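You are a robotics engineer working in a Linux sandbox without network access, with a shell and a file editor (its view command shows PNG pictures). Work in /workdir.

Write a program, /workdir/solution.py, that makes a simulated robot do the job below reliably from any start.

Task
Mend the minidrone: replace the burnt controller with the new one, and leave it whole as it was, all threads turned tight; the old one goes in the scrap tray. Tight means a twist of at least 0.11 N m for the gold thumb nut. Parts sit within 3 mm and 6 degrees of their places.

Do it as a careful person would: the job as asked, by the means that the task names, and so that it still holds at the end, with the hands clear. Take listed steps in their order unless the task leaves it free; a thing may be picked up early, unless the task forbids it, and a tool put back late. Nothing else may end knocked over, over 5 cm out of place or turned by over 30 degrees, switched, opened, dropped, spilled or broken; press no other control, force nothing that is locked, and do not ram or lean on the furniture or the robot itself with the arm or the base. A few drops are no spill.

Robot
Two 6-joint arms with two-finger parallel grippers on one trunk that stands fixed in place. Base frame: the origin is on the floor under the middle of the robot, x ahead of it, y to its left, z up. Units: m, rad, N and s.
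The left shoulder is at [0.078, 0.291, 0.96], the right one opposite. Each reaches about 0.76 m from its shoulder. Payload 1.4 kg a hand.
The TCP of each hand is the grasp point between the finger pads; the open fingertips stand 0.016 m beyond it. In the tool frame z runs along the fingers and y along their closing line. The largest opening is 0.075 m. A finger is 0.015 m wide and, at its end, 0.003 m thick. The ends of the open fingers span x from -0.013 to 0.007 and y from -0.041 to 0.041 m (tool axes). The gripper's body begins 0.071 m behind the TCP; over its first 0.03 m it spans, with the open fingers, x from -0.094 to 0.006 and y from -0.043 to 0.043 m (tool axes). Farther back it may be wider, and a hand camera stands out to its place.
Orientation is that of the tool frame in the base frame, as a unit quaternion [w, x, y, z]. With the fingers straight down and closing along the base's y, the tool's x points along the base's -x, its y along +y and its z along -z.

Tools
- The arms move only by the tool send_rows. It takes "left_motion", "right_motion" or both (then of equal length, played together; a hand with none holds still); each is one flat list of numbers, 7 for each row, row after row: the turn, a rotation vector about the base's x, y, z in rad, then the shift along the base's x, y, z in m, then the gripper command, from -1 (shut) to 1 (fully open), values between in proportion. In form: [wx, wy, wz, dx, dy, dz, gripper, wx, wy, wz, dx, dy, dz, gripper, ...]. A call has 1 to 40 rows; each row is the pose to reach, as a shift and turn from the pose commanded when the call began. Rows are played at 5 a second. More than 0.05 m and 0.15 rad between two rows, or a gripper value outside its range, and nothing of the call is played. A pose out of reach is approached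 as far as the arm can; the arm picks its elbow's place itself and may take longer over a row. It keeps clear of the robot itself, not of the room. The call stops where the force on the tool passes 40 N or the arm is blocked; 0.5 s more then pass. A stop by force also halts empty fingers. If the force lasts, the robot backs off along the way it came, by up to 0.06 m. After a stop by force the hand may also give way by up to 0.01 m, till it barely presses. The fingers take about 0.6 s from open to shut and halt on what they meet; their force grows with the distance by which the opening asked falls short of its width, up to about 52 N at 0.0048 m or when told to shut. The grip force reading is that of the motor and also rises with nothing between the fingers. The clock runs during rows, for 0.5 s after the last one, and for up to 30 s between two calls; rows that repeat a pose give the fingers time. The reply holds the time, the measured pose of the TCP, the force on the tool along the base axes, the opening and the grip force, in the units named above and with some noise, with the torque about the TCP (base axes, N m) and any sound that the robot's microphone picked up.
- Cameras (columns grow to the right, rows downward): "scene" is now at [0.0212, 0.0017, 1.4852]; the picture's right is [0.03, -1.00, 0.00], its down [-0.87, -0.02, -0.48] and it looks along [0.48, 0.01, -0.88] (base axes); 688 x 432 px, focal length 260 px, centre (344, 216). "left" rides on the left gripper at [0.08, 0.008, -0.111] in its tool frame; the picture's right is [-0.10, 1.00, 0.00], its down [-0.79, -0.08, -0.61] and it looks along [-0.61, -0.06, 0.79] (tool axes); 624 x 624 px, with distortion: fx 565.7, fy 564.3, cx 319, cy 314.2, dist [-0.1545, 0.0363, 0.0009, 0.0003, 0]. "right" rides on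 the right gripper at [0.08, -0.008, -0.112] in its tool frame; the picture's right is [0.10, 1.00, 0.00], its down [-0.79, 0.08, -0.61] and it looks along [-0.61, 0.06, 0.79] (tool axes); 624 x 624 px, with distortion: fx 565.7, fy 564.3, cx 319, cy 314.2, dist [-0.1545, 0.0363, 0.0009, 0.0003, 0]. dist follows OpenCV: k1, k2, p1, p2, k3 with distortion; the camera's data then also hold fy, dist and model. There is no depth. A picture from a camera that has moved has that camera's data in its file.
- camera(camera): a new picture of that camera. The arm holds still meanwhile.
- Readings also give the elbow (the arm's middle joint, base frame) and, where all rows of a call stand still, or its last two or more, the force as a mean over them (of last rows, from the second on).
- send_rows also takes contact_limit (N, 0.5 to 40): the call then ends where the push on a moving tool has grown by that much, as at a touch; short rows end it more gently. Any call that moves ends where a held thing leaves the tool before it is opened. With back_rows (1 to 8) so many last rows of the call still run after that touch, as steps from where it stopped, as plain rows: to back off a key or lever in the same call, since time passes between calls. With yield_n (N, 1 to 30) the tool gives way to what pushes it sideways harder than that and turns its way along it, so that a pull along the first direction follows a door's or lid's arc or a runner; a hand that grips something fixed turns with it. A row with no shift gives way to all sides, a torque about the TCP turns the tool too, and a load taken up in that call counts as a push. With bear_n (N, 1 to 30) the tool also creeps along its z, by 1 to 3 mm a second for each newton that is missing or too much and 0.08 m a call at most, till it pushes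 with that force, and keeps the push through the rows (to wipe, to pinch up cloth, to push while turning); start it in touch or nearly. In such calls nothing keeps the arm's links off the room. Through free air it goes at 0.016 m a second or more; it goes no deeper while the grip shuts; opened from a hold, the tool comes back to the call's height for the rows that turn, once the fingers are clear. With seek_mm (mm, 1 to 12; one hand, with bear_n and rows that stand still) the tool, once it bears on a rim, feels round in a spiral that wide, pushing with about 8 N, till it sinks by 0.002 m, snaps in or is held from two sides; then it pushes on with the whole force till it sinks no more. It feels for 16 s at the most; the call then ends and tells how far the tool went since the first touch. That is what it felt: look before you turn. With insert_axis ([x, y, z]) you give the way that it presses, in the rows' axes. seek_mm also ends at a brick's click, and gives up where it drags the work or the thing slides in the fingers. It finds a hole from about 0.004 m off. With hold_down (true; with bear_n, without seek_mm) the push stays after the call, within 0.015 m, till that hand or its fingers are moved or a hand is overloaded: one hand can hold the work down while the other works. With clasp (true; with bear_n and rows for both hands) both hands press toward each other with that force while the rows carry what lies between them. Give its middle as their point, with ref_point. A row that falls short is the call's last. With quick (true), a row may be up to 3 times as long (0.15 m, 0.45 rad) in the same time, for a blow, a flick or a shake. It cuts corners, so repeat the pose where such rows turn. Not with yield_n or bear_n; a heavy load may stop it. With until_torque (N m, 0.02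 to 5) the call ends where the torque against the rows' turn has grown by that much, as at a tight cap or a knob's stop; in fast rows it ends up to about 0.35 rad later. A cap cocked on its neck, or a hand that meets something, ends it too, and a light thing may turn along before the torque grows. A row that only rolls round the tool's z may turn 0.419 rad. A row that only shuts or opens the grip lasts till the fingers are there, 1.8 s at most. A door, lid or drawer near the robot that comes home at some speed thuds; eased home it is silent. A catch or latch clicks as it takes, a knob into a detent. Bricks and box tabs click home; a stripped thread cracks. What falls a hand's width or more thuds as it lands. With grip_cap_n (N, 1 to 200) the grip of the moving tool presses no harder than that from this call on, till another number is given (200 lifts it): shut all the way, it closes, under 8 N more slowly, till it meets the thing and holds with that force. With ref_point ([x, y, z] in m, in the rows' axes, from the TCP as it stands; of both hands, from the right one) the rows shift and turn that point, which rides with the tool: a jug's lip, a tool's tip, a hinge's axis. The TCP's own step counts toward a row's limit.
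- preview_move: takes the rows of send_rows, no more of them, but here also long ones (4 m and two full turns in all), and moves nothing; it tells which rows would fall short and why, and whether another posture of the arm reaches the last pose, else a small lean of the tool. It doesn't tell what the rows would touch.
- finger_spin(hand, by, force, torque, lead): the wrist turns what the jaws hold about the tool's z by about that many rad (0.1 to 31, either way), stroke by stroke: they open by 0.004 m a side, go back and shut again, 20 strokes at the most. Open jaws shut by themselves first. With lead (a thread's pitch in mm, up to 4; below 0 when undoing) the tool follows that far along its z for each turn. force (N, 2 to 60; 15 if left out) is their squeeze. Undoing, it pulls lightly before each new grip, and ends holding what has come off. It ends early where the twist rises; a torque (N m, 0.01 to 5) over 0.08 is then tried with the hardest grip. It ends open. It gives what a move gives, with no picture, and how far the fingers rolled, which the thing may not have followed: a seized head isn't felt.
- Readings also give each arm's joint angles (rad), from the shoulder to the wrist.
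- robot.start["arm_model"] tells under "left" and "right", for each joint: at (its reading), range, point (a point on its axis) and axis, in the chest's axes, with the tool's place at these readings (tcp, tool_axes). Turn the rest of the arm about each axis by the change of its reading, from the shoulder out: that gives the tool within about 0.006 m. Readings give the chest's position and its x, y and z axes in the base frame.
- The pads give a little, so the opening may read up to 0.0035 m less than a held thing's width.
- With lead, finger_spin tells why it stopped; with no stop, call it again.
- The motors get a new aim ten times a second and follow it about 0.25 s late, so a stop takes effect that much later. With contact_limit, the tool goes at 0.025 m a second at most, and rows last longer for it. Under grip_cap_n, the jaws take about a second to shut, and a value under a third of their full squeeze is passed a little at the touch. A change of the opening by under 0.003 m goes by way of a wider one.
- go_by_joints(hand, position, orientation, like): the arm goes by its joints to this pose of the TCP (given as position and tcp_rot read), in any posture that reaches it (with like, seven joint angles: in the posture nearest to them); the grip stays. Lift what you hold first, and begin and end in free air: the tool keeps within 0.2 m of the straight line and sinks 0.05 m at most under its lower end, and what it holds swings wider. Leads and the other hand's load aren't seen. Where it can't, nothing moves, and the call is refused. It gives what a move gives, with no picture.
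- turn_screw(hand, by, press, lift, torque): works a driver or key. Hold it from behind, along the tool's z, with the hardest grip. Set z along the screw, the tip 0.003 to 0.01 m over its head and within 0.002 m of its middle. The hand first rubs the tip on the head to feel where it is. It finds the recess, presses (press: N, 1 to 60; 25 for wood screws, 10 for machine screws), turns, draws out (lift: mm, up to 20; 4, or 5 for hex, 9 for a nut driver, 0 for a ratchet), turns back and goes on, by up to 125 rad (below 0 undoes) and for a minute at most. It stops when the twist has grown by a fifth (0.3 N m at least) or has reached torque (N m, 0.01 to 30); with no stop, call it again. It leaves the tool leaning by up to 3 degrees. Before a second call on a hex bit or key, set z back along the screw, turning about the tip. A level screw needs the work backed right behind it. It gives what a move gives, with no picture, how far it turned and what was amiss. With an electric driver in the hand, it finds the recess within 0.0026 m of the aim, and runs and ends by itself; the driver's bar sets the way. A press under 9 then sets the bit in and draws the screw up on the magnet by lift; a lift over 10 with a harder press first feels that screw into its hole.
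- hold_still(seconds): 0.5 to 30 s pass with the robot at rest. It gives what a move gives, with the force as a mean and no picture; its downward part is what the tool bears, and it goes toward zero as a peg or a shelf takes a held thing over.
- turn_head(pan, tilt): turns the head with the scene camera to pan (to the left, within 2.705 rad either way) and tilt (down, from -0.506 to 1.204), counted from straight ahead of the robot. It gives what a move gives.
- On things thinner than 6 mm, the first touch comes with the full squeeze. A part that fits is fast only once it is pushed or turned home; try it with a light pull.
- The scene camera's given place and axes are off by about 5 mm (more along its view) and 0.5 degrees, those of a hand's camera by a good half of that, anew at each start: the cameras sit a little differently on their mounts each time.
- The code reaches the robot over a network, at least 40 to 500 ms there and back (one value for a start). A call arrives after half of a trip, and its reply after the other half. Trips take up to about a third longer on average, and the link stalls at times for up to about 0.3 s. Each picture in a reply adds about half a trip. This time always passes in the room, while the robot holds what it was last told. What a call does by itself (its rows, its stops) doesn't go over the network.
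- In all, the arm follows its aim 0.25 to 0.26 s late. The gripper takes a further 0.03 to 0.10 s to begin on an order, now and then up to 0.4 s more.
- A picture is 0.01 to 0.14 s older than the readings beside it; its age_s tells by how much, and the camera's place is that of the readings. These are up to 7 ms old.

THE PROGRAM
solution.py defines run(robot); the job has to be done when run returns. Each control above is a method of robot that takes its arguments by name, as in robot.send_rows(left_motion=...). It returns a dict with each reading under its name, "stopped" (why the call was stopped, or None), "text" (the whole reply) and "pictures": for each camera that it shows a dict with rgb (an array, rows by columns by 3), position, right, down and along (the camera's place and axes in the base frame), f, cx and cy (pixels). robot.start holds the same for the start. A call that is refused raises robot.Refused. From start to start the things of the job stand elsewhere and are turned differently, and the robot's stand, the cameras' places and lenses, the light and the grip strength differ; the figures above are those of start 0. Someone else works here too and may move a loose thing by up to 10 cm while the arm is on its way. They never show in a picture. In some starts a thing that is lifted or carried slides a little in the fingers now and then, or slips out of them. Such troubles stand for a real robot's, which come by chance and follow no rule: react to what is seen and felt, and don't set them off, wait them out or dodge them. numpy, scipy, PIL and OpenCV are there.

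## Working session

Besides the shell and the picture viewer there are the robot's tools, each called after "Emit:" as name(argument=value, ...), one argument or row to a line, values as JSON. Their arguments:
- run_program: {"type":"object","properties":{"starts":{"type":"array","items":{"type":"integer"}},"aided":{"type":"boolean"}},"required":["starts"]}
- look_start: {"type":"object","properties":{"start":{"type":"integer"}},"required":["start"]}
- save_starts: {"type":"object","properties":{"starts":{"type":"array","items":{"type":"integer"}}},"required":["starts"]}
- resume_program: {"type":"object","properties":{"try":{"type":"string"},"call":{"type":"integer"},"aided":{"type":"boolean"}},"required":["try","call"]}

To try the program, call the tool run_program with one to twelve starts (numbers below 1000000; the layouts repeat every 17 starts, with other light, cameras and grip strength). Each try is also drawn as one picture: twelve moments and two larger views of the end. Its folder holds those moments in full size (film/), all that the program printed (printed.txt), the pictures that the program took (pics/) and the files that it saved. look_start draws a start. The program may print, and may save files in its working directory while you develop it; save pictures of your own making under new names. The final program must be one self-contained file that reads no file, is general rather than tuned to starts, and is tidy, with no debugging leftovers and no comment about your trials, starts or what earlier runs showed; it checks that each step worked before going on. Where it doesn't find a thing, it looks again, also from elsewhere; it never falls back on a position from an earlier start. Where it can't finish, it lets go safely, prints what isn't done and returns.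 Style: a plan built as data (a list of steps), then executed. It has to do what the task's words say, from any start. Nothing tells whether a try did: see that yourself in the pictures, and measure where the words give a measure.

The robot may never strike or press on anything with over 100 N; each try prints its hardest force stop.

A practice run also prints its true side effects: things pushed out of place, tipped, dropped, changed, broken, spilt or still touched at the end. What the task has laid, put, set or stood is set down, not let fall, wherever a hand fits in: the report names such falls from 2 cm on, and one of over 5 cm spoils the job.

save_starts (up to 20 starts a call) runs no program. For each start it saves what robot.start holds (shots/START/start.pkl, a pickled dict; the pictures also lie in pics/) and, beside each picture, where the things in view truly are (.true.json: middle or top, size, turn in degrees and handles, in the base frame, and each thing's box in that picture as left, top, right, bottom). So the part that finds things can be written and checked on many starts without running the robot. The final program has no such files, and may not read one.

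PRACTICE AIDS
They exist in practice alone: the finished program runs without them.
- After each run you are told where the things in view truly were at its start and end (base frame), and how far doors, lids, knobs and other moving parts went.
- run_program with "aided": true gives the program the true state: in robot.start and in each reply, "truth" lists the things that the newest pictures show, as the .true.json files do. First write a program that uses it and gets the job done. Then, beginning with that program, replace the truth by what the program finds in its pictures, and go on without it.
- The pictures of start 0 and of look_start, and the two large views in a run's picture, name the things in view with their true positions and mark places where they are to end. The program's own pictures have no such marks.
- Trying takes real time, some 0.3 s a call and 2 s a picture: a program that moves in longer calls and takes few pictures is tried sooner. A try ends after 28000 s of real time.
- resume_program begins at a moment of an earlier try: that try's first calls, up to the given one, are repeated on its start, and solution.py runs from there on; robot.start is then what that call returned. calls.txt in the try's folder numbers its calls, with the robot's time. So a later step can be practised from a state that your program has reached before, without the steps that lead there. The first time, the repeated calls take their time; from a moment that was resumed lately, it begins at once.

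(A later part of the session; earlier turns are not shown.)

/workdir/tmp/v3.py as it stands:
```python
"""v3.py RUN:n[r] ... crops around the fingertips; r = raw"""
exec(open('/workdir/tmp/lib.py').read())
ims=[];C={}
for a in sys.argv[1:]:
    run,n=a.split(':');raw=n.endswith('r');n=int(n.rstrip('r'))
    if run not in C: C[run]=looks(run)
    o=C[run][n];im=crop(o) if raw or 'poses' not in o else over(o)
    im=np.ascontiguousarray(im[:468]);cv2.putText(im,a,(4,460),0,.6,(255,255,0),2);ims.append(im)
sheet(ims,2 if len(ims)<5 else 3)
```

Emit:
run_program(
  starts=[51,52,53,57,64,65,66,67,68,72,82,84],
  aided=true,
)

```text
start 51: the program ran to its end; ended at 1272 s after 719 calls; force stops 0; side effects: none; picture: runs/039_start51/film.png
truly, at the start (base frame, m): new controller middle [0.442, -0.155, 0.784], turned -41.0 degrees; purple flight board middle [0.484, 0.06, 0.82], turned -90.0 degrees; canopy plate middle [0.484, 0.06, 0.842], turned -90.0 degrees; gold thumb nut middle [0.484, 0.102, 0.844], turned -90.0 degrees; gold thumb nut middle [0.484, 0.018, 0.844], turned -90.0 degrees; burnt controller middle [0.484, 0.064, 0.811], turned -90.0 degrees; scrap tray top [0.471, 0.232, 0.784], turned 90.0 degrees; scrap tray middle [0.471, 0.232, 0.794], turned -90.0 degrees; minidrone frame middle [0.484, 0.06, 0.815], turned -90.0 degrees
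truly, at the end (base frame, m): new controller middle [0.484, 0.064, 0.811], turned -90.0 degrees; purple flight board middle [0.484, 0.06, 0.82], turned -90.0 degrees; canopy plate middle [0.484, 0.06, 0.842], turned -91.0 degrees; gold thumb nut middle [0.484, 0.102, 0.844], turned -36.0 degrees; gold thumb nut middle [0.484, 0.018, 0.844], turned -34.0 degrees; burnt controller middle [0.468, 0.236, 0.788], turned 1.0 degrees; scrap tray top [0.471, 0.232, 0.784], turned 90.0 degrees; scrap tray middle [0.471, 0.232, 0.794], turned -90.0 degrees; capacitor middle [0.671, -0.351, 0.79], turned -170.0 degrees; minidrone frame middle [0.484, 0.06, 0.815], turned -91.0 degrees
truly, parts that move: beeper switch turns from -16 (shut) to 16 (open) degrees: -16 at the start, -16 to -16 on the way, -16 at the end; roll stick turns from 0 (shut) to 22 (open) degrees: -0 at the start, -0 to -0 on the way, -0 at the end; transmitter model wheel turns from 0 (shut) to 360 (open) degrees: -0 at the start, -0 to -0 on the way, -0 at the end
Trouble: the canopy does not go home.
1271.6 n=719 MENDED []

start 52: the program ran to its end; ended at 418 s after 168 calls; force stops 0; side effects: mend nut0 is still touched; picture: runs/039_start52/film.png
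truly, at the start (base frame, m): new controller middle [0.407, -0.203, 0.784], turned -63.0 degrees; purple flight board middle [0.384, -0.04, 0.82], turned -90.0 degrees; canopy plate middle [0.384, -0.04, 0.842], turned -90.0 degrees; gold thumb nut middle [0.384, 0.002, 0.844], turned -90.0 degrees; gold thumb nut middle [0.384, -0.082, 0.844], turned -90.0 degrees; burnt controller middle [0.384, -0.036, 0.811], turned -90.0 degrees; scrap tray top [0.371, 0.132, 0.784], turned 90.0 degrees; scrap tray middle [0.371, 0.132, 0.794], turned -90.0 degrees; minidrone frame middle [0.384, -0.04, 0.815], turned -90.0 degrees; orange left-turning propeller middle [0.576, -0.2, 0.783], turned -171.0 degrees; orange right-turning propeller middle [0.561, -0.342, 0.783], turned -134.0 degrees
truly, at the end (base frame, m): new controller middle [0.407, -0.203, 0.784], turned -63.0 degrees; purple flight board middle [0.383, -0.04, 0.82], turned -90.0 degrees; canopy plate middle [0.383, -0.04, 0.842], turned -90.0 degrees; gold thumb nut middle [0.383, 0.002, 0.849], turned -43.0 degrees; gold thumb nut middle [0.507, -0.093, 0.789], turned 103.0 degrees; burnt controller middle [0.383, -0.036, 0.811], turned -90.0 degrees; scrap tray top [0.371, 0.132, 0.784], turned 90.0 degrees; minidrone frame middle [0.383, -0.04, 0.815], turned -90.0 degrees; scrap tray middle [0.371, 0.132, 0.794], turned -90.0 degrees; orange left-turning propeller middle [0.576, -0.2, 0.783], turned -171.0 degrees; red screwdriver middle [0.701, 0.014, 0.792], turned 175.0 degrees; capacitor middle [0.571, -0.451, 0.79], turned -170.0 degrees; white parts tray middle [0.726, -0.076, 0.797], turned 92.0 degrees; orange right-turning propeller middle [0.561, -0.342, 0.783], turned -134.0 degrees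; spare battery connector middle [0.613, -0.453, 0.784], turned 131.0 degrees; steel tweezers middle [0.772, 0.079, 0.782], turned 96.0 degrees
truly, parts that move: arm switch turns from -16 (shut) to 16 (open) degrees: -16 at the start, -16 to -16 on the way, -16 at the end
Trouble: the arm stopped: stopped in row 9 (right hand): the held thing left the tool; the commanded pose is now the measured one.
Trouble: the jig is not where it was.
Trouble: the jig is not where it was.
Trouble: the jig is not where it was.
Trouble: the jig is not where it was.
Trouble: the jig is not where it was.
Trouble: the arm stopped: stopped in row 12 (left hand): the held thing left the tool; the commanded pose is now the measured one.

start 53: the program ran to its end; ended at 1161 s after 617 calls; force stops 0; side effects: none; picture: runs/039_start53/film.png
truly, at the start (base frame, m): new controller middle [0.35, -0.294, 0.784], turned -52.0 degrees; purple flight board middle [0.434, -0.04, 0.82], turned -90.0 degrees; canopy plate middle [0.434, -0.04, 0.842], turned -90.0 degrees; gold thumb nut middle [0.434, 0.002, 0.844], turned -90.0 degrees; gold thumb nut middle [0.434, -0.082, 0.844], turned -90.0 degrees; burnt controller middle [0.434, -0.036, 0.811], turned -90.0 degrees; scrap tray top [0.421, 0.132, 0.784], turned 90.0 degrees; minidrone frame middle [0.434, -0.04, 0.815], turned -90.0 degrees; scrap tray middle [0.421, 0.132, 0.794], turned -90.0 degrees; orange left-turning propeller middle [0.626, -0.2, 0.783], turned -171.0 degrees
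truly, at the end (base frame, m): new controller middle [0.435, -0.036, 0.811], turned -90.0 degrees; purple flight board middle [0.435, -0.04, 0.82], turned -90.0 degrees; canopy plate middle [0.435, -0.04, 0.842], turned -90.0 degrees; gold thumb nut middle [0.434, 0.002, 0.844], turned 45.0 degrees; gold thumb nut middle [0.434, -0.082, 0.844], turned 150.0 degrees; burnt controller middle [0.417, 0.132, 0.788], turned 0.0 degrees; scrap tray top [0.421, 0.132, 0.784], turned 90.0 degrees; scrap tray middle [0.421, 0.132, 0.794], turned -90.0 degrees; capacitor middle [0.621, -0.451, 0.79], turned -170.0 degrees; orange right-turning propeller middle [0.611, -0.342, 0.783], turned -134.0 degrees; minidrone frame middle [0.434, -0.04, 0.815], turned -90.0 degrees; spare battery connector middle [0.663, -0.453, 0.784], turned 131.0 degrees; battery lead middle [0.676, -0.511, 0.79]; purple battery plug middle [0.689, -0.451, 0.784], turned 96.0 degrees; orange left-turning propeller middle [0.626, -0.2, 0.783], turned -171.0 degrees; battery lead middle [0.684, -0.511, 0.79]
truly, parts that move: beeper switch turns from -16 (shut) to 16 (open) degrees: -16 at the start, -16 to -16 on the way, -16 at the end; transmitter model wheel turns from 0 (shut) to 360 (open) degrees: -0 at the start, -0 to -0 on the way, -0 at the end
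Trouble: the arm stopped: stopped in row 8 (left hand): the held thing left the tool; the commanded pose is now the measured one.
Trouble: the arm stopped: stopped in row 7 (right hand): the held thing left the tool; the commanded pose is now the measured one.
1160.6 n=617 MENDED []

start 57: the program ran to its end; ended at 1012 s after 483 calls; force stops 0; side effects: mend nut0 is still touched; picture: runs/039_start57/film.png
truly, at the start (base frame, m): new controller middle [0.542, -0.291, 0.784], turned -11.0 degrees; purple flight board middle [0.484, -0.09, 0.82], turned -90.0 degrees; canopy plate middle [0.484, -0.09, 0.842], turned -90.0 degrees; gold thumb nut middle [0.484, -0.048, 0.844], turned -90.0 degrees; gold thumb nut middle [0.484, -0.132, 0.844], turned -90.0 degrees; burnt controller middle [0.484, -0.086, 0.811], turned -90.0 degrees; scrap tray top [0.471, 0.082, 0.784], turned 90.0 degrees; minidrone frame middle [0.484, -0.09, 0.815], turned -90.0 degrees; scrap tray middle [0.471, 0.082, 0.794], turned -90.0 degrees; orange left-turning propeller middle [0.676, -0.25, 0.783], turned -171.0 degrees; orange right-turning propeller middle [0.661, -0.392, 0.783], turned -134.0 degrees
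truly, at the end (base frame, m): new controller middle [0.483, -0.085, 0.811], turned -90.0 degrees; purple flight board middle [0.483, -0.089, 0.82], turned -90.0 degrees; canopy plate middle [0.487, -0.088, 0.846], turned -85.0 degrees; gold thumb nut middle [0.483, -0.048, 0.845], turned -38.0 degrees; gold thumb nut middle [0.378, -0.237, 0.789], turned 155.0 degrees; burnt controller middle [0.473, 0.087, 0.788], turned -135.0 degrees; scrap tray top [0.471, 0.082, 0.784], turned 90.0 degrees; minidrone frame middle [0.483, -0.09, 0.815], turned -90.0 degrees; scrap tray middle [0.471, 0.082, 0.794], turned -90.0 degrees; orange left-turning propeller middle [0.676, -0.25, 0.783], turned -171.0 degrees; red screwdriver middle [0.801, -0.037, 0.792], turned 175.0 degrees; white parts tray middle [0.826, -0.126, 0.797], turned 92.0 degrees; steel tweezers middle [0.872, 0.029, 0.782], turned 96.0 degrees; beeper switch middle [0.868, -0.214, 0.854], turned to -16.0 degrees (shut -16.0, open 16.0); green left-turning propeller middle [0.765, -0.342, 0.783], turned 152.0 degrees; transmitter model wheel middle [0.878, -0.272, 0.847], turned to -0.0 degrees (shut 0.0, open 360.0)
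truly, parts that move: beeper switch turns from -16 (shut) to 16 (open) degrees: -16 at the start, -16 to -16 on the way, -16 at the end; transmitter model wheel turns from 0 (shut) to 360 (open) degrees: -0 at the start, -0 to -0 on the way, -0 at the end
Trouble: the arm stopped: stopped in row 12 (right hand): the held thing left the tool; the commanded pose is now the measured one.
Trouble: the arm stopped: stopped in row 9 (right hand): the held thing left the tool; the commanded pose is now the measured one.
Trouble: the arm stopped: stopped in row 10 (right hand): the held thing left the tool; the commanded pose is now the measured one.
Trouble: the arm stopped: stopped in row 10 (right hand): the held thing left the tool; the commanded pose is now the measured one.
Trouble: the arm stopped: stopped in row 10 (right hand): the held thing left the tool; the commanded pose is now the measured one.
Trouble: the arm stopped: stopped in row 10 (right hand): the held thing left the tool; the commanded pose is now the measured one.
Trouble: the arm stopped: stopped in row 10 (right hand): the held thing left the tool; the commanded pose is now the measured one.

start 64: the program ran to its end; ended at 1080 s after 562 calls; force stops 0; side effects: none; picture: runs/039_start64/film.png
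truly, at the start (base frame, m): new controller middle [0.306, -0.237, 0.784], turned 4.0 degrees; purple flight board middle [0.384, -0.09, 0.82], turned -90.0 degrees; canopy plate middle [0.384, -0.09, 0.842], turned -90.0 degrees; gold thumb nut middle [0.384, -0.048, 0.844], turned -90.0 degrees; gold thumb nut middle [0.384, -0.132, 0.844], turned -90.0 degrees; burnt controller middle [0.384, -0.086, 0.811], turned -90.0 degrees; scrap tray top [0.371, 0.082, 0.784], turned 90.0 degrees; scrap tray middle [0.371, 0.082, 0.794], turned -90.0 degrees; minidrone frame middle [0.384, -0.09, 0.815], turned -90.0 degrees; orange left-turning propeller middle [0.576, -0.25, 0.783], turned -171.0 degrees; orange right-turning propeller middle [0.561, -0.392, 0.783], turned -134.0 degrees; capacitor middle [0.571, -0.501, 0.79], turned -170.0 degrees; green left-turning propeller middle [0.665, -0.341, 0.783], turned 152.0 degrees
truly, at the end (base frame, m): new controller middle [0.384, -0.086, 0.811], turned -90.0 degrees; purple flight board middle [0.383, -0.09, 0.82], turned -90.0 degrees; canopy plate middle [0.384, -0.09, 0.842], turned -90.0 degrees; gold thumb nut middle [0.384, -0.048, 0.844], turned -43.0 degrees; gold thumb nut middle [0.384, -0.132, 0.844], turned -54.0 degrees; burnt controller middle [0.374, 0.084, 0.788], turned -180.0 degrees; scrap tray top [0.371, 0.083, 0.784], turned 90.0 degrees; orange right-turning propeller middle [0.561, -0.392, 0.783], turned -134.0 degrees; capacitor middle [0.571, -0.501, 0.79], turned -170.0 degrees; minidrone frame middle [0.384, -0.09, 0.815], turned -91.0 degrees; scrap tray middle [0.371, 0.083, 0.794], turned -90.0 degrees; orange left-turning propeller middle [0.576, -0.25, 0.783], turned -171.0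 degrees; spare battery connector middle [0.613, -0.503, 0.784], turned 131.0 degrees; purple battery plug middle [0.639, -0.501, 0.784], turned 96.0 degrees; battery lead middle [0.626, -0.561, 0.79]; battery lead middle [0.634, -0.561, 0.79]
truly, parts that move: beeper switch turns from -16 (shut) to 16 (open) degrees: -16 at the start, -16 to -16 on the way, -16 at the end; transmitter model wheel turns from 0 (shut) to 360 (open) degrees: -0 at the start, -0 to -0 on the way, -0 at the end
1080.1 n=562 MENDED []

start 65: the program ran to its end; ended at 1170 s after 545 calls; force stops 0; side effects: none; picture: runs/039_start65/film.png
truly, at the start (base frame, m): new controller middle [0.505, -0.108, 0.784], turned 49.0 degrees; purple flight board middle [0.484, 0.06, 0.82], turned -90.0 degrees; canopy plate middle [0.484, 0.06, 0.842], turned -90.0 degrees; gold thumb nut middle [0.484, 0.102, 0.844], turned -90.0 degrees; gold thumb nut middle [0.484, 0.018, 0.844], turned -90.0 degrees; burnt controller middle [0.484, 0.064, 0.811], turned -90.0 degrees; scrap tray top [0.471, 0.232, 0.784], turned 90.0 degrees; minidrone frame middle [0.484, 0.06, 0.815], turned -90.0 degrees; scrap tray middle [0.471, 0.232, 0.794], turned -90.0 degrees
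truly, at the end (base frame, m): new controller middle [0.484, 0.064, 0.811], turned -90.0 degrees; purple flight board middle [0.484, 0.06, 0.82], turned -90.0 degrees; canopy plate middle [0.484, 0.06, 0.842], turned -90.0 degrees; gold thumb nut middle [0.484, 0.102, 0.844], turned -4.0 degrees; gold thumb nut middle [0.484, 0.018, 0.844], turned -153.0 degrees; burnt controller middle [0.47, 0.233, 0.788], turned 0.0 degrees; scrap tray top [0.471, 0.232, 0.784], turned 90.0 degrees; scrap tray middle [0.471, 0.232, 0.794], turned -90.0 degrees; minidrone frame middle [0.484, 0.06, 0.815], turned -91.0 degrees; capacitor middle [0.671, -0.351, 0.79], turned -170.0 degrees
truly, parts that move: roll stick turns from 0 (shut) to 22 (open) degrees: -0 at the start, -0 to -0 on the way, -0 at the end; beeper switch turns from -16 (shut) to 16 (open) degrees: -16 at the start, -16 to -16 on the way, -16 at the end; transmitter model wheel turns from 0 (shut) to 360 (open) degrees: -0 at the start, -0 to -0 on the way, -0 at the end
1169.8 n=545 MENDED []

start 66: the program ran to its end; ended at 998 s after 497 calls; force stops 0; side effects: none; picture: runs/039_start66/film.png
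truly, at the start (base frame, m): new controller middle [0.486, -0.058, 0.784], turned -153.0 degrees; purple flight board middle [0.434, 0.11, 0.82], turned -90.0 degrees; canopy plate middle [0.434, 0.11, 0.842], turned -90.0 degrees; gold thumb nut middle [0.434, 0.152, 0.844], turned -90.0 degrees; gold thumb nut middle [0.434, 0.068, 0.844], turned -90.0 degrees; burnt controller middle [0.434, 0.114, 0.811], turned -90.0 degrees; scrap tray top [0.421, 0.282, 0.784], turned 90.0 degrees; scrap tray middle [0.421, 0.282, 0.794], turned -90.0 degrees; minidrone frame middle [0.434, 0.11, 0.815], turned -90.0 degrees; orange left-turning propeller middle [0.626, -0.05, 0.783], turned -171.0 degrees; orange right-turning propeller middle [0.611, -0.192, 0.783], turned -134.0 degrees
truly, at the end (base frame, m): new controller middle [0.434, 0.114, 0.811], turned -90.0 degrees; purple flight board middle [0.434, 0.111, 0.82], turned -90.0 degrees; canopy plate middle [0.434, 0.11, 0.842], turned -91.0 degrees; gold thumb nut middle [0.434, 0.152, 0.844], turned 57.0 degrees; gold thumb nut middle [0.434, 0.068, 0.844], turned -130.0 degrees; burnt controller middle [0.418, 0.284, 0.788], turned 0.0 degrees; scrap tray top [0.421, 0.282, 0.784], turned 90.0 degrees; scrap tray middle [0.421, 0.282, 0.794], turned -90.0 degrees; minidrone frame middle [0.434, 0.11, 0.815], turned -90.0 degrees; capacitor middle [0.621, -0.301, 0.79], turned -170.0 degrees; purple flight battery middle [0.67, -0.445, 0.795], turned -92.0 degrees
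truly, parts that move: transmitter model wheel turns from 0 (shut) to 360 (open) degrees: -0 at the start, -0 to -0 on the way, -0 at the end; beeper switch turns from -16 (shut) to 16 (open) degrees: -16 at the start, -16 to -16 on the way, -16 at the end
998.1 n=497 MENDED []

start 67: the program ran to its end; ended at 1115 s after 533 calls; force stops 0; side effects: none; picture: runs/039_start67/film.png
truly, at the start (base frame, m): new controller middle [0.407, -0.141, 0.784], turned -49.0 degrees; purple flight board middle [0.484, 0.06, 0.82], turned -90.0 degrees; canopy plate middle [0.484, 0.06, 0.842], turned -90.0 degrees; gold thumb nut middle [0.484, 0.102, 0.844], turned -90.0 degrees; gold thumb nut middle [0.484, 0.018, 0.844], turned -90.0 degrees; burnt controller middle [0.484, 0.064, 0.811], turned -90.0 degrees; scrap tray top [0.471, 0.232, 0.784], turned 90.0 degrees; minidrone frame middle [0.484, 0.06, 0.815], turned -90.0 degrees; scrap tray middle [0.471, 0.232, 0.794], turned -90.0 degrees
truly, at the end (base frame, m): new controller middle [0.484, 0.065, 0.811], turned -90.0 degrees; purple flight board middle [0.483, 0.061, 0.82], turned -90.0 degrees; canopy plate middle [0.484, 0.06, 0.842], turned -90.0 degrees; gold thumb nut middle [0.484, 0.102, 0.844], turned -26.0 degrees; gold thumb nut middle [0.484, 0.018, 0.844], turned -159.0 degrees; burnt controller middle [0.468, 0.233, 0.788], turned 0.0 degrees; scrap tray top [0.471, 0.232, 0.784], turned 90.0 degrees; scrap tray middle [0.471, 0.232, 0.794], turned -90.0 degrees; minidrone frame middle [0.484, 0.06, 0.815], turned -90.0 degrees; capacitor middle [0.671, -0.351, 0.79], turned -170.0 degrees
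truly, parts that move: beeper switch turns from -16 (shut) to 16 (open) degrees: -16 at the start, -16 to -16 on the way, -16 at the end; transmitter model wheel turns from 0 (shut) to 360 (open) degrees: -0 at the start, -0 to -0 on the way, -0 at the end
1114.8 n=533 MENDED []

start 68: the program ran to its end; ended at 1078 s after 583 calls; force stops 0; side effects: none; picture: runs/039_start68/film.png
truly, at the start (base frame, m): new controller middle [0.442, -0.155, 0.784], turned -41.0 degrees; purple flight board middle [0.484, 0.06, 0.82], turned -90.0 degrees; canopy plate middle [0.484, 0.06, 0.842], turned -90.0 degrees; gold thumb nut middle [0.484, 0.102, 0.844], turned -90.0 degrees; gold thumb nut middle [0.484, 0.018, 0.844], turned -90.0 degrees; burnt controller middle [0.484, 0.064, 0.811], turned -90.0 degrees; scrap tray top [0.471, 0.232, 0.784], turned 90.0 degrees; scrap tray middle [0.471, 0.232, 0.794], turned -90.0 degrees; minidrone frame middle [0.484, 0.06, 0.815], turned -90.0 degrees
truly, at the end (base frame, m): new controller middle [0.484, 0.065, 0.811], turned -91.0 degrees; purple flight board middle [0.484, 0.061, 0.82], turned -91.0 degrees; canopy plate middle [0.484, 0.06, 0.842], turned -90.0 degrees; gold thumb nut middle [0.484, 0.102, 0.844], turned -62.0 degrees; gold thumb nut middle [0.484, 0.018, 0.844], turned -67.0 degrees; burnt controller middle [0.466, 0.234, 0.788], turned 0.0 degrees; scrap tray top [0.471, 0.232, 0.784], turned 90.0 degrees; scrap tray middle [0.471, 0.232, 0.794], turned -90.0 degrees; capacitor middle [0.671, -0.351, 0.79], turned -170.0 degrees; minidrone frame middle [0.484, 0.06, 0.815], turned -90.0 degrees
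truly, parts that move: beeper switch turns from -16 (shut) to 16 (open) degrees: -16 at the start, -16 to -16 on the way, -16 at the end; transmitter model wheel turns from 0 (shut) to 360 (open) degrees: -0 at the start, -0 to -0 on the way, -0 at the end
Trouble: the arm stopped: stopped in row 10 (left hand): the held thing left the tool; the commanded pose is now the measured one.
Trouble: the flight board does not sit right.
1078.2 n=583 MENDED []

start 72: the program ran to its end; ended at 1691 s after 753 calls; force stops 0; side effects: none; picture: runs/039_start72/film.png
truly, at the start (base frame, m): new controller middle [0.502, -0.144, 0.784], turned -99.0 degrees; purple flight board middle [0.534, 0.11, 0.82], turned -90.0 degrees; canopy plate middle [0.534, 0.11, 0.842], turned -90.0 degrees; gold thumb nut middle [0.534, 0.152, 0.844], turned -90.0 degrees; gold thumb nut middle [0.534, 0.068, 0.844], turned -90.0 degrees; burnt controller middle [0.534, 0.114, 0.811], turned -90.0 degrees; scrap tray top [0.521, 0.282, 0.784], turned 90.0 degrees; scrap tray middle [0.521, 0.282, 0.794], turned -90.0 degrees; minidrone frame middle [0.534, 0.11, 0.815], turned -90.0 degrees; orange right-turning propeller middle [0.711, -0.192, 0.783], turned -134.0 degrees; battery lead middle [0.776, -0.361, 0.79]; battery lead middle [0.783, -0.361, 0.79]; purple battery plug middle [0.789, -0.301, 0.784], turned 96.0 degrees; purple flight battery middle [0.77, -0.445, 0.795], turned -92.0 degrees; orange left-turning propeller middle [0.726, -0.05, 0.783], turned -171.0 degrees
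truly, at the end (base frame, m): new controller middle [0.534, 0.114, 0.811], turned -90.0 degrees; purple flight board middle [0.534, 0.11, 0.82], turned -90.0 degrees; canopy plate middle [0.534, 0.11, 0.842], turned -90.0 degrees; gold thumb nut middle [0.534, 0.152, 0.844], turned -97.0 degrees; gold thumb nut middle [0.534, 0.068, 0.844], turned -84.0 degrees; burnt controller middle [0.523, 0.281, 0.788], turned 0.0 degrees; scrap tray top [0.521, 0.282, 0.784], turned 90.0 degrees; scrap tray middle [0.521, 0.282, 0.794], turned -90.0 degrees; minidrone frame middle [0.534, 0.11, 0.815], turned -90.0 degrees
truly, parts that move: transmitter model wheel turns from 0 (shut) to 360 (open) degrees: -0 at the start, -0 to -0 on the way, -0 at the end; beeper switch turns from -16 (shut) to 16 (open) degrees: -16 at the start, -16 to -16 on the way, -16 at the end
Trouble: the fingers have not got the flight board.
1691.3 n=753 MENDED []

start 82: the program ran to its end; ended at 1219 s after 604 calls; force stops 0; side effects: none; picture: runs/039_start82/film.png
truly, at the start (base frame, m): new controller middle [0.505, -0.108, 0.784], turned 49.0 degrees; purple flight board middle [0.484, 0.06, 0.82], turned -90.0 degrees; canopy plate middle [0.484, 0.06, 0.842], turned -90.0 degrees; gold thumb nut middle [0.484, 0.102, 0.844], turned -90.0 degrees; gold thumb nut middle [0.484, 0.018, 0.844], turned -90.0 degrees; burnt controller middle [0.484, 0.064, 0.811], turned -90.0 degrees; scrap tray top [0.471, 0.232, 0.784], turned 90.0 degrees; scrap tray middle [0.471, 0.232, 0.794], turned -90.0 degrees; minidrone frame middle [0.484, 0.06, 0.815], turned -90.0 degrees
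truly, at the end (base frame, m): new controller middle [0.484, 0.065, 0.811], turned -89.0 degrees; purple flight board middle [0.484, 0.061, 0.82], turned -89.0 degrees; canopy plate middle [0.484, 0.06, 0.842], turned -90.0 degrees; gold thumb nut middle [0.484, 0.102, 0.844], turned -16.0 degrees; gold thumb nut middle [0.484, 0.018, 0.844], turned -85.0 degrees; burnt controller middle [0.465, 0.234, 0.788], turned 0.0 degrees; scrap tray top [0.471, 0.232, 0.784], turned 90.0 degrees; scrap tray middle [0.471, 0.232, 0.794], turned -90.0 degrees; minidrone frame middle [0.484, 0.06, 0.815], turned -90.0 degrees; capacitor middle [0.671, -0.351, 0.79], turned -170.0 degrees
truly, parts that move: beeper switch turns from -16 (shut) to 16 (open) degrees: -16 at the start, -16 to -16 on the way, -16 at the end; transmitter model wheel turns from 0 (shut) to 360 (open) degrees: -0 at the start, -0 to -0 on the way, -0 at the end
Trouble: the arm stopped: stopped in row 10 (left hand): the held thing left the tool; the commanded pose is now the measured one.
1219.4 n=604 MENDED []

start 84: the program ran to its end; ended at 1013 s after 494 calls; force stops 0; side effects: none; picture: runs/039_start84/film.png
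truly, at the start (base frame, m): new controller middle [0.407, -0.141, 0.784], turned -49.0 degrees; purple flight board middle [0.484, 0.06, 0.82], turned -90.0 degrees; canopy plate middle [0.484, 0.06, 0.842], turned -90.0 degrees; gold thumb nut middle [0.484, 0.102, 0.844], turned -90.0 degrees; gold thumb nut middle [0.484, 0.018, 0.844], turned -90.0 degrees; burnt controller middle [0.484, 0.064, 0.811], turned -90.0 degrees; scrap tray top [0.471, 0.232, 0.784], turned 90.0 degrees; minidrone frame middle [0.484, 0.06, 0.815], turned -90.0 degrees; scrap tray middle [0.471, 0.232, 0.794], turned -90.0 degrees
truly, at the end (base frame, m): new controller middle [0.484, 0.064, 0.811], turned -90.0 degrees; purple flight board middle [0.484, 0.06, 0.82], turned -90.0 degrees; canopy plate middle [0.483, 0.061, 0.842], turned -90.0 degrees; gold thumb nut middle [0.483, 0.102, 0.844], turned -100.0 degrees; gold thumb nut middle [0.483, 0.018, 0.844], turned -76.0 degrees; burnt controller middle [0.469, 0.233, 0.788], turned 1.0 degrees; scrap tray top [0.471, 0.232, 0.784], turned 90.0 degrees; scrap tray middle [0.471, 0.232, 0.794], turned -90.0 degrees; capacitor middle [0.671, -0.351, 0.79], turned -170.0 degrees; minidrone frame middle [0.483, 0.06, 0.815], turned -90.0 degrees
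truly, parts that move: beeper switch turns from -16 (shut) to 16 (open) degrees: -16 at the start, -16 to -16 on the way, -16 at the end; transmitter model wheel turns from 0 (shut) to 360 (open) degrees: -0 at the start, -0 to -0 on the way, -0 at the end
1013.4 n=494 MENDED []
```

```bash
cd /workdir && awk '/unscrew second/{p=1} p' runs/039_start52/trace.txt | cut -c1-200 | tail -62
```

```text
301.8 n=134 ===== unscrew second nut
301.8 n=134 stroke left [ 0.26 -2.55  1.05]
314.9 n=137    look jig jig:78/85 fra:116/179 bur:19/24 fli:44/52 can:93/112 sec:58/70 jump [ 1.4 -0.6  1.5]
319.8 n=139    look jig jig:61/75 fra:111/159 bur:20/24 fli:41/55 can:91/99 sec:55/70 jump [-0.2 -0.2 -0.4]
319.8 n=139 servo [-1.1 -0.2 -1.3 -8.1 29.8  3.6]
324.4 n=142 lowered 1.6
324.4 n=143    look jig jig:49/68 fra:102/151 bur:18/24 fli:42/57 can:91/101 sec:53/70 jump [-0.2 -0.5  0.2]
324.4 n=143 straddle [ 1.1  0.7  1.6 -3.8 10.7  2.3]
332.3 n=145    look jig jig:58/69 fra:98/150 bur:20/24 fli:45/59 can:85/101 sec:56/70 jump [-1.6 -1.6  0.1]
332.3 n=145 wind 0.06 [-0.9 -2.1 -1.2]
340.2 n=147    look jig jig:52/69 fra:98/153 bur:19/24 fli:46/60 can:87/101 sec:54/70 jump [0.7 0.1 0.1]
340.2 n=147 wind 0.41 [ 1.6 -0.4 -0.7]
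348.1 n=149    look jig jig:52/70 fra:103/152 bur:20/24 fli:45/59 can:92/105 sec:60/70 jump [ 0.  -0.3 -0.2]
348.1 n=149 wind 1.03 [ 0.  -1.7 -1.1]
356.1 n=151    look jig jig:47/67 fra:106/150 bur:19/24 fli:42/60 can:83/103 sec:56/70 jump [0.5 0.2 0.1]
356.1 n=151 wind 1.46 [ 0.7  1.2 -0.5]
364.0 n=153    look jig jig:47/65 fra:103/149 bur:20/24 fli:39/56 can:85/101 sec:60/70 jump [-0.3 -0.3  0. ]
364.0 n=153 wind 1.96 [-0.8  0.9 -1.3]
371.9 n=155    look jig jig:49/66 fra:103/151 bur:19/24 fli:40/57 can:87/106 sec:53/70 jump [ 0.1  0.  -0.1]
371.9 n=155 wind 2.29 [ 0.1 -0.6  0.4]
379.9 n=157    look jig jig:47/66 fra:107/151 bur:20/24 fli:42/57 can:92/105 sec:61/70 jump [-0.3  0.2 -0.1]
379.9 n=157 wind 2.79 [ 0.3  0.2 -0.4]
387.9 n=159    look jig jig:49/68 fra:105/152 bur:19/24 fli:42/57 can:97/109 sec:56/70 jump [0.  0.3 0.1]
387.9 n=159 wind 3.26 [ 0.4  0.7 -0.9]
395.9 n=161    look jig jig:48/66 fra:104/149 bur:20/24 fli:42/58 can:89/105 sec:62/70 jump [ 0.  -0.6  0. ]
395.9 n=161 wind 3.75 [-0.8  0.2 -0.9]
403.8 n=163    look jig jig:54/72 fra:105/153 bur:19/24 fli:45/60 can:97/111 sec:61/70 jump [-0.2  0.3 -0.2]
403.8 n=163 wind 4.21 [ 1.8 -1.7  0.3]
412.0 n=165    look jig jig:54/65 fra:103/149 bur:20/24 fli:38/54 can:91/105 sec:59/70 jump [ 0.7 -0.5  0.1]
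412.0 n=165 wind 4.74 [-1.2  0.2 -0.3]
413.9 n=166 gap 0.018
416.9 n=167 STOPPED stopped in row 12 (left hand): the held thing left the tool; the commanded pose is now the measured one
418.1 n=168 TROUBLE the arm stopped: stopped in row 12 (left hand): the held thing left the tool; the commanded pose is now the measured one play:618 < comes_off:1415 < unscrew:1519 < take_step:1646
418.1 n=168    truth [('gold t', [-1.0, 42.0, 69.0], -43.0, 0), ('gold t', [123.0, -53.0, 9.0], 103.0, 0)]
```

```bash
cd /workdir && awk '/===== fit canopy/{p=1} p' runs/039_start57/trace.txt | cut -c1-180 | tail -120; grep TROUBLE runs/039_start57/trace.txt | cut -c1-30
```

```text
706.4 n=337    look first nut fir:55/70 jump [-0.  -0.   0.3]
706.4 n=337 straddle [ 1.4 -0.5  1.  -2.  -1.2 -2.8]
708.1 n=338 gap 0.019
714.7 n=341    look jig jig:71/72 fra:86/109 new:4/6 fli:16/16 can:64/82 fir:34/48 jump [-1.   1.4  1.9]
718.8 n=343    look jig jig:62/62 fra:96/120 new:5/11 fli:22/22 can:78/97 fir:42/48 jump [ 1.5 -1.4 -0.8]
718.8 n=343 servo [ 3.  -0.4  1.8  5.7 -5.5 -3.5]
722.8 n=345    look jig jig:66/66 fra:93/119 new:4/12 fli:25/25 can:71/95 fir:44/48 jump [ 0.   0.2 -0. ]
722.8 n=345 servo [-0.7  0.8 -1.8 -0.7  4.2  0.8]
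727.0 n=347    look jig jig:64/64 fra:94/120 new:8/12 fli:25/25 can:71/95 fir:44/48 jump [-0.1  0.1 -0.1]
727.0 n=347 servo [-0.6  0.5 -0.5 -2.5 -1.9 -2.4]
731.0 n=349    look jig jig:64/64 fra:97/121 new:3/12 fli:23/23 can:76/97 fir:44/48 jump [ 0.2 -0.2  0.1]
731.0 n=349 servo [ 0.2  0.   0.6  2.2 -0.9  0.3]
732.9 n=350 press 5.6 7.8
734.3 n=351 press 0.6 3.7
735.7 n=352 press -4.4 3.4
736.7 n=354    look jig jig:64/64 fra:93/117 new:13/13 fli:29/29 can:73/96 fir:45/48 jump [-0.1 -0.5  0. ]
736.7 n=354 offered [-0.2 -0.3  4.4]
740.5 n=357    look jig jig:66/66 fra:93/146 new:24/29 fli:48/63 can:98/121 fir:42/48 jump [-0.1  0.6 -0.2]
742.5 n=359    look jig jig:48/48 fra:97/147 new:24/29 fli:49/63 can:105/121 fir:41/48 jump [ 1.6  2.2 -1.5]
742.5 n=359 pulled 6.0 lift 4.6 gain -0.0
744.5 n=360 put back [-0.1 -2.1 -0.1]
748.7 n=363    look jig jig:58/58 fra:73/112 new:11/13 fli:29/29 can:75/95 fir:54/70 jump [-0.1  1.6  1.2]
755.9 n=365    look jig jig:57/58 fra:70/110 new:12/13 fli:30/31 can:78/100 fir:50/70 jump [ 0.2  0.  -0.2]
755.9 n=365 wind 4.31 [2.3 0.7 0.7]
763.0 n=367    look jig jig:57/58 fra:68/110 new:12/13 fli:31/31 can:81/97 fir:54/70 jump [-0.1 -0.2 -0.2]
763.0 n=367 wind 3.96 [2.5 1.9 0.3]
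770.3 n=369    look jig jig:61/62 fra:65/106 new:11/13 fli:33/33 can:75/98 fir:53/70 jump [0.6 0.3 0.1]
770.3 n=369 wind 3.59 [-0.8 -1.2  0. ]
777.7 n=371    look jig jig:62/62 fra:71/108 new:11/13 fli:30/32 can:73/98 fir:54/70 jump [-0.2  0.3  0.1]
777.7 n=371 wind 3.27 [0.2 0.6 0.2]
784.9 n=373    look jig jig:61/62 fra:65/107 new:13/14 fli:36/36 can:70/97 fir:54/70 jump [ 0.1 -0.2  0.2]
784.9 n=373 wind 2.91 [-0.2 -1.9  0.5]
792.3 n=375    look jig jig:62/62 fra:69/107 new:11/13 fli:31/31 can:76/94 fir:54/70 jump [-0.   0.  -0.2]
792.3 n=375 wind 2.49 [-0.5  0.8  0.4]
799.7 n=377    look jig jig:61/62 fra:73/107 new:12/13 fli:34/34 can:81/96 fir:54/70 jump [-0.1 -0.2 -0.1]
799.7 n=377 wind 2.02 [-0.4 -0.6  0.8]
806.9 n=379    look jig jig:60/60 fra:69/106 new:12/14 fli:32/34 can:75/94 fir:55/70 jump [ 0.2  0.1 -0. ]
806.9 n=379 wind 1.73 [ 0.1  0.1 -0.3]
814.1 n=381    look jig jig:62/62 fra:68/109 new:10/13 fli:21/31 can:24/97 fir:55/70 jump [-0.7 -0.3  0. ]
814.1 n=381 wind 1.33 [-0.2  0.2  0.5]
821.6 n=383    look jig jig:60/60 fra:70/106 new:12/14 fli:16/31 can:22/93 fir:53/70 jump [0.2 0.4 0.1]
821.6 n=383 wind 1.02 [-0.8 -0.2  0.4]
825.8 n=384 STOPPED stopped in row 12 (right hand): the held thing left the tool; the commanded pose is now the measured one
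827.1 n=385 TROUBLE the arm stopped: stopped in row 12 (right hand): the held thing left the tool; the commanded pose is now the measured one play:618 < wind:1392 < screw_on:1610 <
827.1 n=385    truth [('gold t', [-1.0, 43.0, 65.0], -34.0, 0), ('gold t', [-106.0, -147.0, 9.0], 155.0, 0)]
836.6 n=388 REALIGN [-18. -54. 129. -46. -17.   9.]
836.6 n=389    look jig jig:64/64 fra:66/103 new:5/5 fli:7/12 can:11/59 fir:54/70 jump [ 1.2 -2.7 -0.6]
840.6 n=391    look jig jig:66/66 fra:82/113 new:10/12 fli:11/19 can:13/92 fir:43/54 jump [-0.1  0.1  0.1]
840.6 n=391 servo [-13.1  -8.4  -1.1 -23.   62.2  -0.3]
844.7 n=393    look jig jig:72/72 fra:72/112 new:9/11 fli:10/18 can:15/93 fir:50/62 jump [-0.2  0.5 -0.2]
844.7 n=393 servo [ -6.5  -3.3   0.9 -11.2  29.9   4.5]
848.7 n=395    look jig jig:72/72 fra:70/109 new:10/12 fli:12/21 can:16/95 fir:48/62 jump [ 0.3 -0.2  0. ]
848.7 n=395 servo [-5.8 -4.1 -3.2 -7.2 26.3  2.2]
852.5 n=397    look jig jig:70/70 fra:72/111 new:10/11 fli:12/19 can:12/92 fir:53/70 jump [-0.4  0.2 -0. ]
852.5 n=397 servo [-4.3 -2.1 -0.4 -9.2 18.3  0.6]
856.4 n=399    look jig jig:66/66 fra:71/112 new:10/11 fli:12/21 can:15/89 fir:54/70 jump [ 0.2 -0.4 -0.2]
856.4 n=399 servo [-1.5 -0.6 -1.1 -1.9  6.7 -1.5]
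861.2 n=402 lowered 0.1
861.2 n=403    look jig jig:61/62 fra:71/106 new:11/13 fli:16/24 can:17/94 fir:54/70 jump [-0.1  0.3 -0. ]
861.2 n=403 straddle [-2.  -0.5  0.1 -3.2  8.6 -1.2]
865.1 n=404 STOPPED stopped in row 9 (right hand): the held thing left the tool; the commanded pose is now the measured one
866.4 n=405 TROUBLE the arm stopped: stopped in row 9 (right hand): the held thing left the tool; the commanded pose is now the measured one play:618 < wind:1392 < screw_on:1610 < 
866.4 n=405    truth [('gold t', [-1.0, 42.0, 65.0], -35.0, 0), ('gold t', [-106.0, -147.0, 9.0], 155.0, 0)]
874.4 n=409    look jig jig:60/60 fra:64/98 new:1/2 fli:6/13 can:12/56 fir:55/70 jump [-1.3  0.2  0.1]
878.5 n=411    look jig jig:54/54 fra:78/114 new:10/10 fli:14/17 can:11/83 fir:52/64 jump [ 0.5  0.1 -0.5]
878.5 n=411 servo [ 11.   12.    5.2  13.3 -45.7  36.4]
882.5 n=413    look jig jig:58/59 fra:81/117 new:8/10 fli:13/20 can:14/89 fir:52/70 jump [ 0.2 -0.2  0.1]
882.5 n=413 servo [  2.6   4.5   0.5   5.5 -13.2  15.8]
886.5 n=415    look jig jig:58/59 fra:80/117 new:9/11 fli:13/20 can:14/89 fir:53/70 jump [ 0.   0.2 -0.2]
886.5 n=415 servo [  3.1   3.8  -1.    3.1 -12.8  10.7]
890.5 n=417    look jig jig:62/62 fra:72/116 new:8/11 fli:13/21 can:15/89 fir:53/70 jump [ 0.1 -0.2  0.2]
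890.5 n=417 servo [ 0.2  1.2 -0.9 -2.2 -2.2  7.5]
894.8 n=420 lowered 0.1
894.8 n=421    look jig jig:61/62 fra:64/106 new:11/13 fli:15/24 can:14/92 fir:54/70 jump [0.4 0.2 0. ]
894.8 n=421 straddle [-2.4 -0.1  0.1 -9.8  8.   7.8]
898.8 n=422 STOPPED stopped in row 10 (right hand): the held thing left the tool; the commanded pose is now the measured one
900.1 n=423 TROUBLE the arm stopped: stopped in row 10 (right hand): the held thing left the tool; the commanded pose is now the measured one play:618 < wind:1392 < screw_on:1610 <
900.1 n=423    truth [('gold t', [-1.0, 42.0, 65.0], -35.0, 0), ('gold t', [-106.0, -147.0, 9.0], 155.0, 0)]
908.7 n=427    look jig jig:64/64 fra:71/112 new:5/7 fli:8/17 can:9/72 fir:54/70 jump [-0.1 -1.   0.4]
912.9 n=429    look jig jig:62/62 fra:74/114 new:12/12 fli:14/19 can:9/88 fir:53/70 jump [ 0.2  0.7 -0.4]
912.9 n=429 servo [ 1.6  0.1  0.   5.3 -3.2 -1.1]
917.6 n=432 lowered -3.3
923.6 n=436 lowered -2.0
923.6 n=437    look jig jig:59/60 fra:69/105 new:12/14 fli:14/29 can:19/94 fir:55/70 jump [0.5 0.1 0.1]
923.6 n=437 straddle [-0.1  1.4 -1.9  3.7 -0.   0.4]
927.6 n=438 STOPPED stopped in row 10 (right hand): the held thing left the tool; the commanded pose is now the measured one
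928.9 n=439 TROUBLE the arm stopped: stopped in row 10 (right hand): the held thing left the tool; the commanded pose is now the measured one play:618 < wind:1392 < screw_on:1610 <
928.9 n=439    truth [('gold t', [-1.0, 42.0, 65.0], -35.0, 0), ('gold t', [-106.0, -147.0, 9.0], 155.0, 0)]
937.5 n=443    look jig jig:64/64 fra:69/100 new:3/3 fli:4/10 can:8/54 fir:54/70 jump [-0.1  0.7  0. ]
941.6 n=445    look jig jig:68/68 fra:75/115 new:10/10 fli:11/18 can:14/92 fir:53/70 jump [ 0.4  0.6 -0.5]
941.6 n=445 servo [-0.8 -0.5  5.8  3.5  7.3  3. ]
946.4 n=448 lowered -3.9
952.4 n=452 lowered -0.1
952.4 n=453    look jig jig:63/64 fra:70/107 new:14/14 fli:15/26 can:15/95 fir:55/70 jump [ 0.   0.9 -0.1]
952.4 n=453 straddle [-2.  -1.3 -0.2 -8.3  9.5  2.1]
956.6 n=454 STOPPED stopped in row 10 (right hand): the held thing left the tool; the commanded pose is now the measured one
957.8 n=455 TROUBLE the arm stopped: stopped in row 10 (right hand): the held thing left the tool; the commanded pose is now the measured one play:618 < wind:1392 < screw_on:1610 <
957.8 n=455    truth [('gold t', [-1.0, 43.0, 65.0], -36.0, 0), ('gold t', [-106.0, -147.0, 9.0], 155.0, 0)]
966.3 n=459    look jig jig:63/64 fra:75/111 new:7/7 fli:7/15 can:8/73 fir:52/70 jump [ 0.1 -0.9  0.1]
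970.4 n=461    look jig jig:61/62 fra:82/119 new:10/11 fli:12/20 can:14/89 fir:53/70 jump [ 0.3  1.  -0.1]
970.4 n=461 servo [  3.2   3.    0.8   6.8 -14.6   0.3]
974.4 n=463    look jig jig:62/62 fra:75/113 new:11/11 fli:12/21 can:13/89 fir:52/70 jump [-0.6 -0.1 -0.3]
974.4 n=463 servo [-0.9  0.  -0.8 -2.4 -0.  -2.9]
979.2 n=466 lowered -0.8
979.2 n=467    look jig jig:61/62 fra:72/106 new:14/14 fli:15/29 can:18/93 fir:55/70 jump [ 0.2  0.6 -0.2]
979.2 n=467 straddle [-1.3 -0.1 -1.1 -4.6  3.  -2.9]
983.3 n=468 STOPPED stopped in row 10 (right hand): the held thing left the tool; the commanded pose is now the measured one
984.5 n=469 TROUBLE the arm stopped: stopped in row 10 (right hand): the held thing left the tool; the commanded pose is now the measured one play:618 < wind:1392 < screw_on:1610 <
984.5 n=469    truth [('gold t', [-1.0, 42.0, 65.0], -37.0, 0), ('gold t', [-106.0, -147.0, 9.0], 155.0, 0)]
993.3 n=473    look jig jig:66/66 fra:75/109 new:6/8 fli:9/15 can:10/75 fir:54/70 jump [ 0.7 -0.6  0.6]
997.4 n=475    look jig jig:65/68 fra:68/106 new:10/13 fli:14/21 can:14/94 fir:51/70 jump [-0.5  0.4 -0.7]
997.4 n=475 servo [-2.  -2.5 -7.6 -4.  12.7  4. ]
1001.4 n=477    look jig jig:66/66 fra:68/109 new:11/12 fli:14/19 can:12/91 fir:48/70 jump [-0.1  0.1 -0.1]
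1001.4 n=477 servo [-0.6 -1.1 -2.   2.1  0.6  1.4]
1006.1 n=480 lowered -0.0
1006.1 n=481    look jig jig:59/60 fra:64/105 new:12/14 fli:14/30 can:13/95 fir:53/70 jump [-0.1 -0.1 -0. ]
1006.1 n=481 straddle [ 0.9 -0.1 -0.1  5.7 -5.8  1.1]
1010.2 n=482 STOPPED stopped in row 10 (right hand): the held thing left the tool; the commanded pose is now the measured one
1011.5 n=483 TROUBLE the arm stopped: stopped in row 10 (right hand): the held thing left the tool; the commanded pose is now the measured one play:618 < wind:1392 < screw_on:1610 
1011.5 n=483    truth [('gold t', [-1.0, 42.0, 65.0], -38.0, 0), ('gold t', [-106.0, -147.0, 9.0], 155.0, 0)]
827.1 n=385 TROUBLE the arm st
866.4 n=405 TROUBLE the arm st
900.1 n=423 TROUBLE the arm st
928.9 n=439 TROUBLE the arm st
957.8 n=455 TROUBLE the arm st
984.5 n=469 TROUBLE the arm st
1011.5 n=483 TROUBLE the arm s
```

```bash
cd /workdir && awk '/TROUBLE/{p=1} /unscrew second/{p=0; exit} p' runs/039_start52/trace.txt | cut -c1-230 | head -70; grep -B8 -m1 TROUBLE runs/039_start52/trace.txt | cut -c1-200; grep stroke runs/039_start57/trace.txt runs/039_start52/trace.txt; python3 tmp/v3.py 039_start57:379 039_start57:381 039_start57:383r 039_start57:389r
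```

```text
157.4 n=49 TROUBLE the arm stopped: stopped in row 9 (right hand): the held thing left the tool; the commanded pose is now the measured one play:618 < comes_off:1415 < unscrew:1519 < take_step:1646
157.4 n=49    truth [('gold t', [-3.0, 41.0, 68.0], -90.0, 4), ('gold t', [-4.0, -43.0, 73.0], -101.0, 4)]
160.8 n=51 stroke right [ 0.26 -1.21  2.39]
166.9 n=53    look jig jig:57/66 fra:31/96 bur:1/2 fli:6/12 can:30/63 fir:36/70 sec:0/0 jump [1.6 4.7 0. ]
171.0 n=55 weak look 20 [[ 57.      62.    ]
 [ 22.0934 106.    ]
 [  5.1859   6.    ]
 [  9.3455  18.    ]
 [ 26.      72.    ]
 [ 26.      70.    ]
 [  0.       0.    ]]
171.0 n=55 weak look 90 [[ 57.      62.    ]
 [ 21.0964 106.    ]
 [  4.8219   6.    ]
 [  9.5161  18.    ]
 [ 27.      72.    ]
 [ 26.      70.    ]
 [  0.       0.    ]]
171.0 n=55 weak look 0 [[ 56.041   63.    ]
 [ 30.1265 107.    ]
 [  5.1619   6.    ]
 [ 10.0547  19.    ]
 [ 23.8388  73.    ]
 [ 25.      70.    ]
 [  0.       0.    ]]
171.0 n=55 TROUBLE the jig is not where it was look:976 < servo:1245 < straddle:1265 < unscrew:1512 < take_step:1646
171.0 n=55    truth [('gold t', [-3.0, 41.0, 68.0], -90.0, 4), ('gold t', [-4.0, -43.0, 73.0], -102.0, 4)]
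175.0 n=57 stroke right [ 0.26 -1.2   2.4 ]
178.0 n=59    look jig jig:64/66 fra:30/100 bur:0/1 fli:7/8 can:26/56 fir:42/70 sec:0/0 jump [ 0.8 -2.  -1.7]
182.1 n=61 weak look 20 [[ 60.      66.    ]
 [ 22.7516 111.    ]
 [  2.8188   8.    ]
 [ 12.5887  20.    ]
 [ 32.0445  80.    ]
 [ 28.5735  70.    ]
 [  0.       0.    ]]
182.1 n=61 weak look 90 [[ 61.      66.    ]
 [ 22.7775 111.    ]
 [  2.8402   8.    ]
 [ 12.6118  20.    ]
 [ 30.0385  80.    ]
 [ 28.5766  70.    ]
 [  0.       0.    ]]
182.1 n=61    look jig jig:60/68 fra:25/105 bur:1/8 fli:8/15 can:27/79 fir:39/70 sec:0/0 jump [-0.3  0.1  1.4]
182.1 n=61 servo [  0.2  -2.9   2.7  -8.8   5.5 -17.4]
186.6 n=63 weak look 20 [[ 62.      64.    ]
 [ 23.9527 112.    ]
 [  2.       9.    ]
 [  5.      20.    ]
 [ 26.7725  85.    ]
 [ 37.24    70.    ]
 [  0.       0.    ]]
186.6 n=63 weak look 90 [[ 60.      64.    ]
 [ 18.     114.    ]
 [  4.5708   9.    ]
 [  8.      22.    ]
 [ 37.7581  85.    ]
 [ 24.2656  70.    ]
 [  0.       0.    ]]
186.6 n=63    look jig jig:60/64 fra:26/111 bur:1/9 fli:5/16 can:28/85 fir:43/70 sec:0/0 jump [-0.   0.1  0.2]
186.6 n=63 servo [-1.2 -2.4  0.8 -7.1  3.  -7.1]
191.2 n=65 weak look 20 [[ 62.      66.    ]
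 [ 22.432  110.    ]
 [  1.       9.    ]
 [ 11.4355  21.    ]
 [ 31.7823  90.    ]
 [ 32.0083  70.    ]
 [  0.       0.    ]]
191.2 n=65    look jig jig:62/66 fra:24/114 bur:2/9 fli:11/22 can:40/90 fir:30/70 sec:0/0 jump [-1.4  1.1 -0.1]
191.2 n=65 servo [-0.8 -0.   0.7 -5.9 -1.9  2.8]
135.6 n=42    look jig jig:60/60 fra:83/104 bur:5/11 fli:17/24 can:67/94 fir:62/70 sec:11/13 jump [-0.2  0.2  0.2]
135.6 n=42 wind 3.98 [0.8 0.7 0.2]
143.6 n=44    look jig jig:60/60 fra:84/105 bur:6/12 fli:19/27 can:57/94 fir:61/70 sec:10/13 jump [-0.1 -0.2 -0.2]
143.6 n=44 wind 4.35 [-0.7 -0.2 -1.6]
151.7 n=46    look jig jig:63/64 fra:81/103 bur:5/11 fli:15/23 can:63/99 fir:56/70 sec:6/12 jump [0.4 0.2 0. ]
151.7 n=46 wind 4.66 [2.7 1.1 0.2]
153.6 n=47 gap 0.018
156.1 n=48 STOPPED stopped in row 9 (right hand): the held thing left the tool; the commanded pose is now the measured one
157.4 n=49 TROUBLE the arm stopped: stopped in row 9 (right hand): the held thing left the tool; the commanded pose is now the measured one play:618 < comes_off:1415 < unscrew:1519 < take_step:1646
runs/039_start57/trace.txt: 38.5 n=13 stroke right [ 0.26 -4.12 -1.12]
runs/039_start57/trace.txt:207.3 n=79 stroke right [0.26 1.7  5.3 ]
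runs/039_start52/trace.txt: 38.6 n=13 stroke right [ 0.26 -1.21  2.39]
runs/039_start52/trace.txt:160.8 n=51 stroke right [ 0.26 -1.21  2.39]
runs/039_start52/trace.txt:175.0 n=57 stroke right [ 0.26 -1.2   2.4 ]
runs/039_start52/trace.txt:200.8 n=71 stroke right [ 0.26 -1.2   2.4 ]
runs/039_start52/trace.txt:211.9 n=77 stroke right [ 0.26 -1.2   2.4 ]
runs/039_start52/trace.txt:232.7 n=89 stroke right [ 0.26 -1.2   2.4 ]
runs/039_start52/trace.txt:243.4 n=95 stroke right [ 0.26 -1.2   2.4 ]
runs/039_start52/trace.txt:301.8 n=134 stroke left [ 0.26 -2.55  1.05]
```

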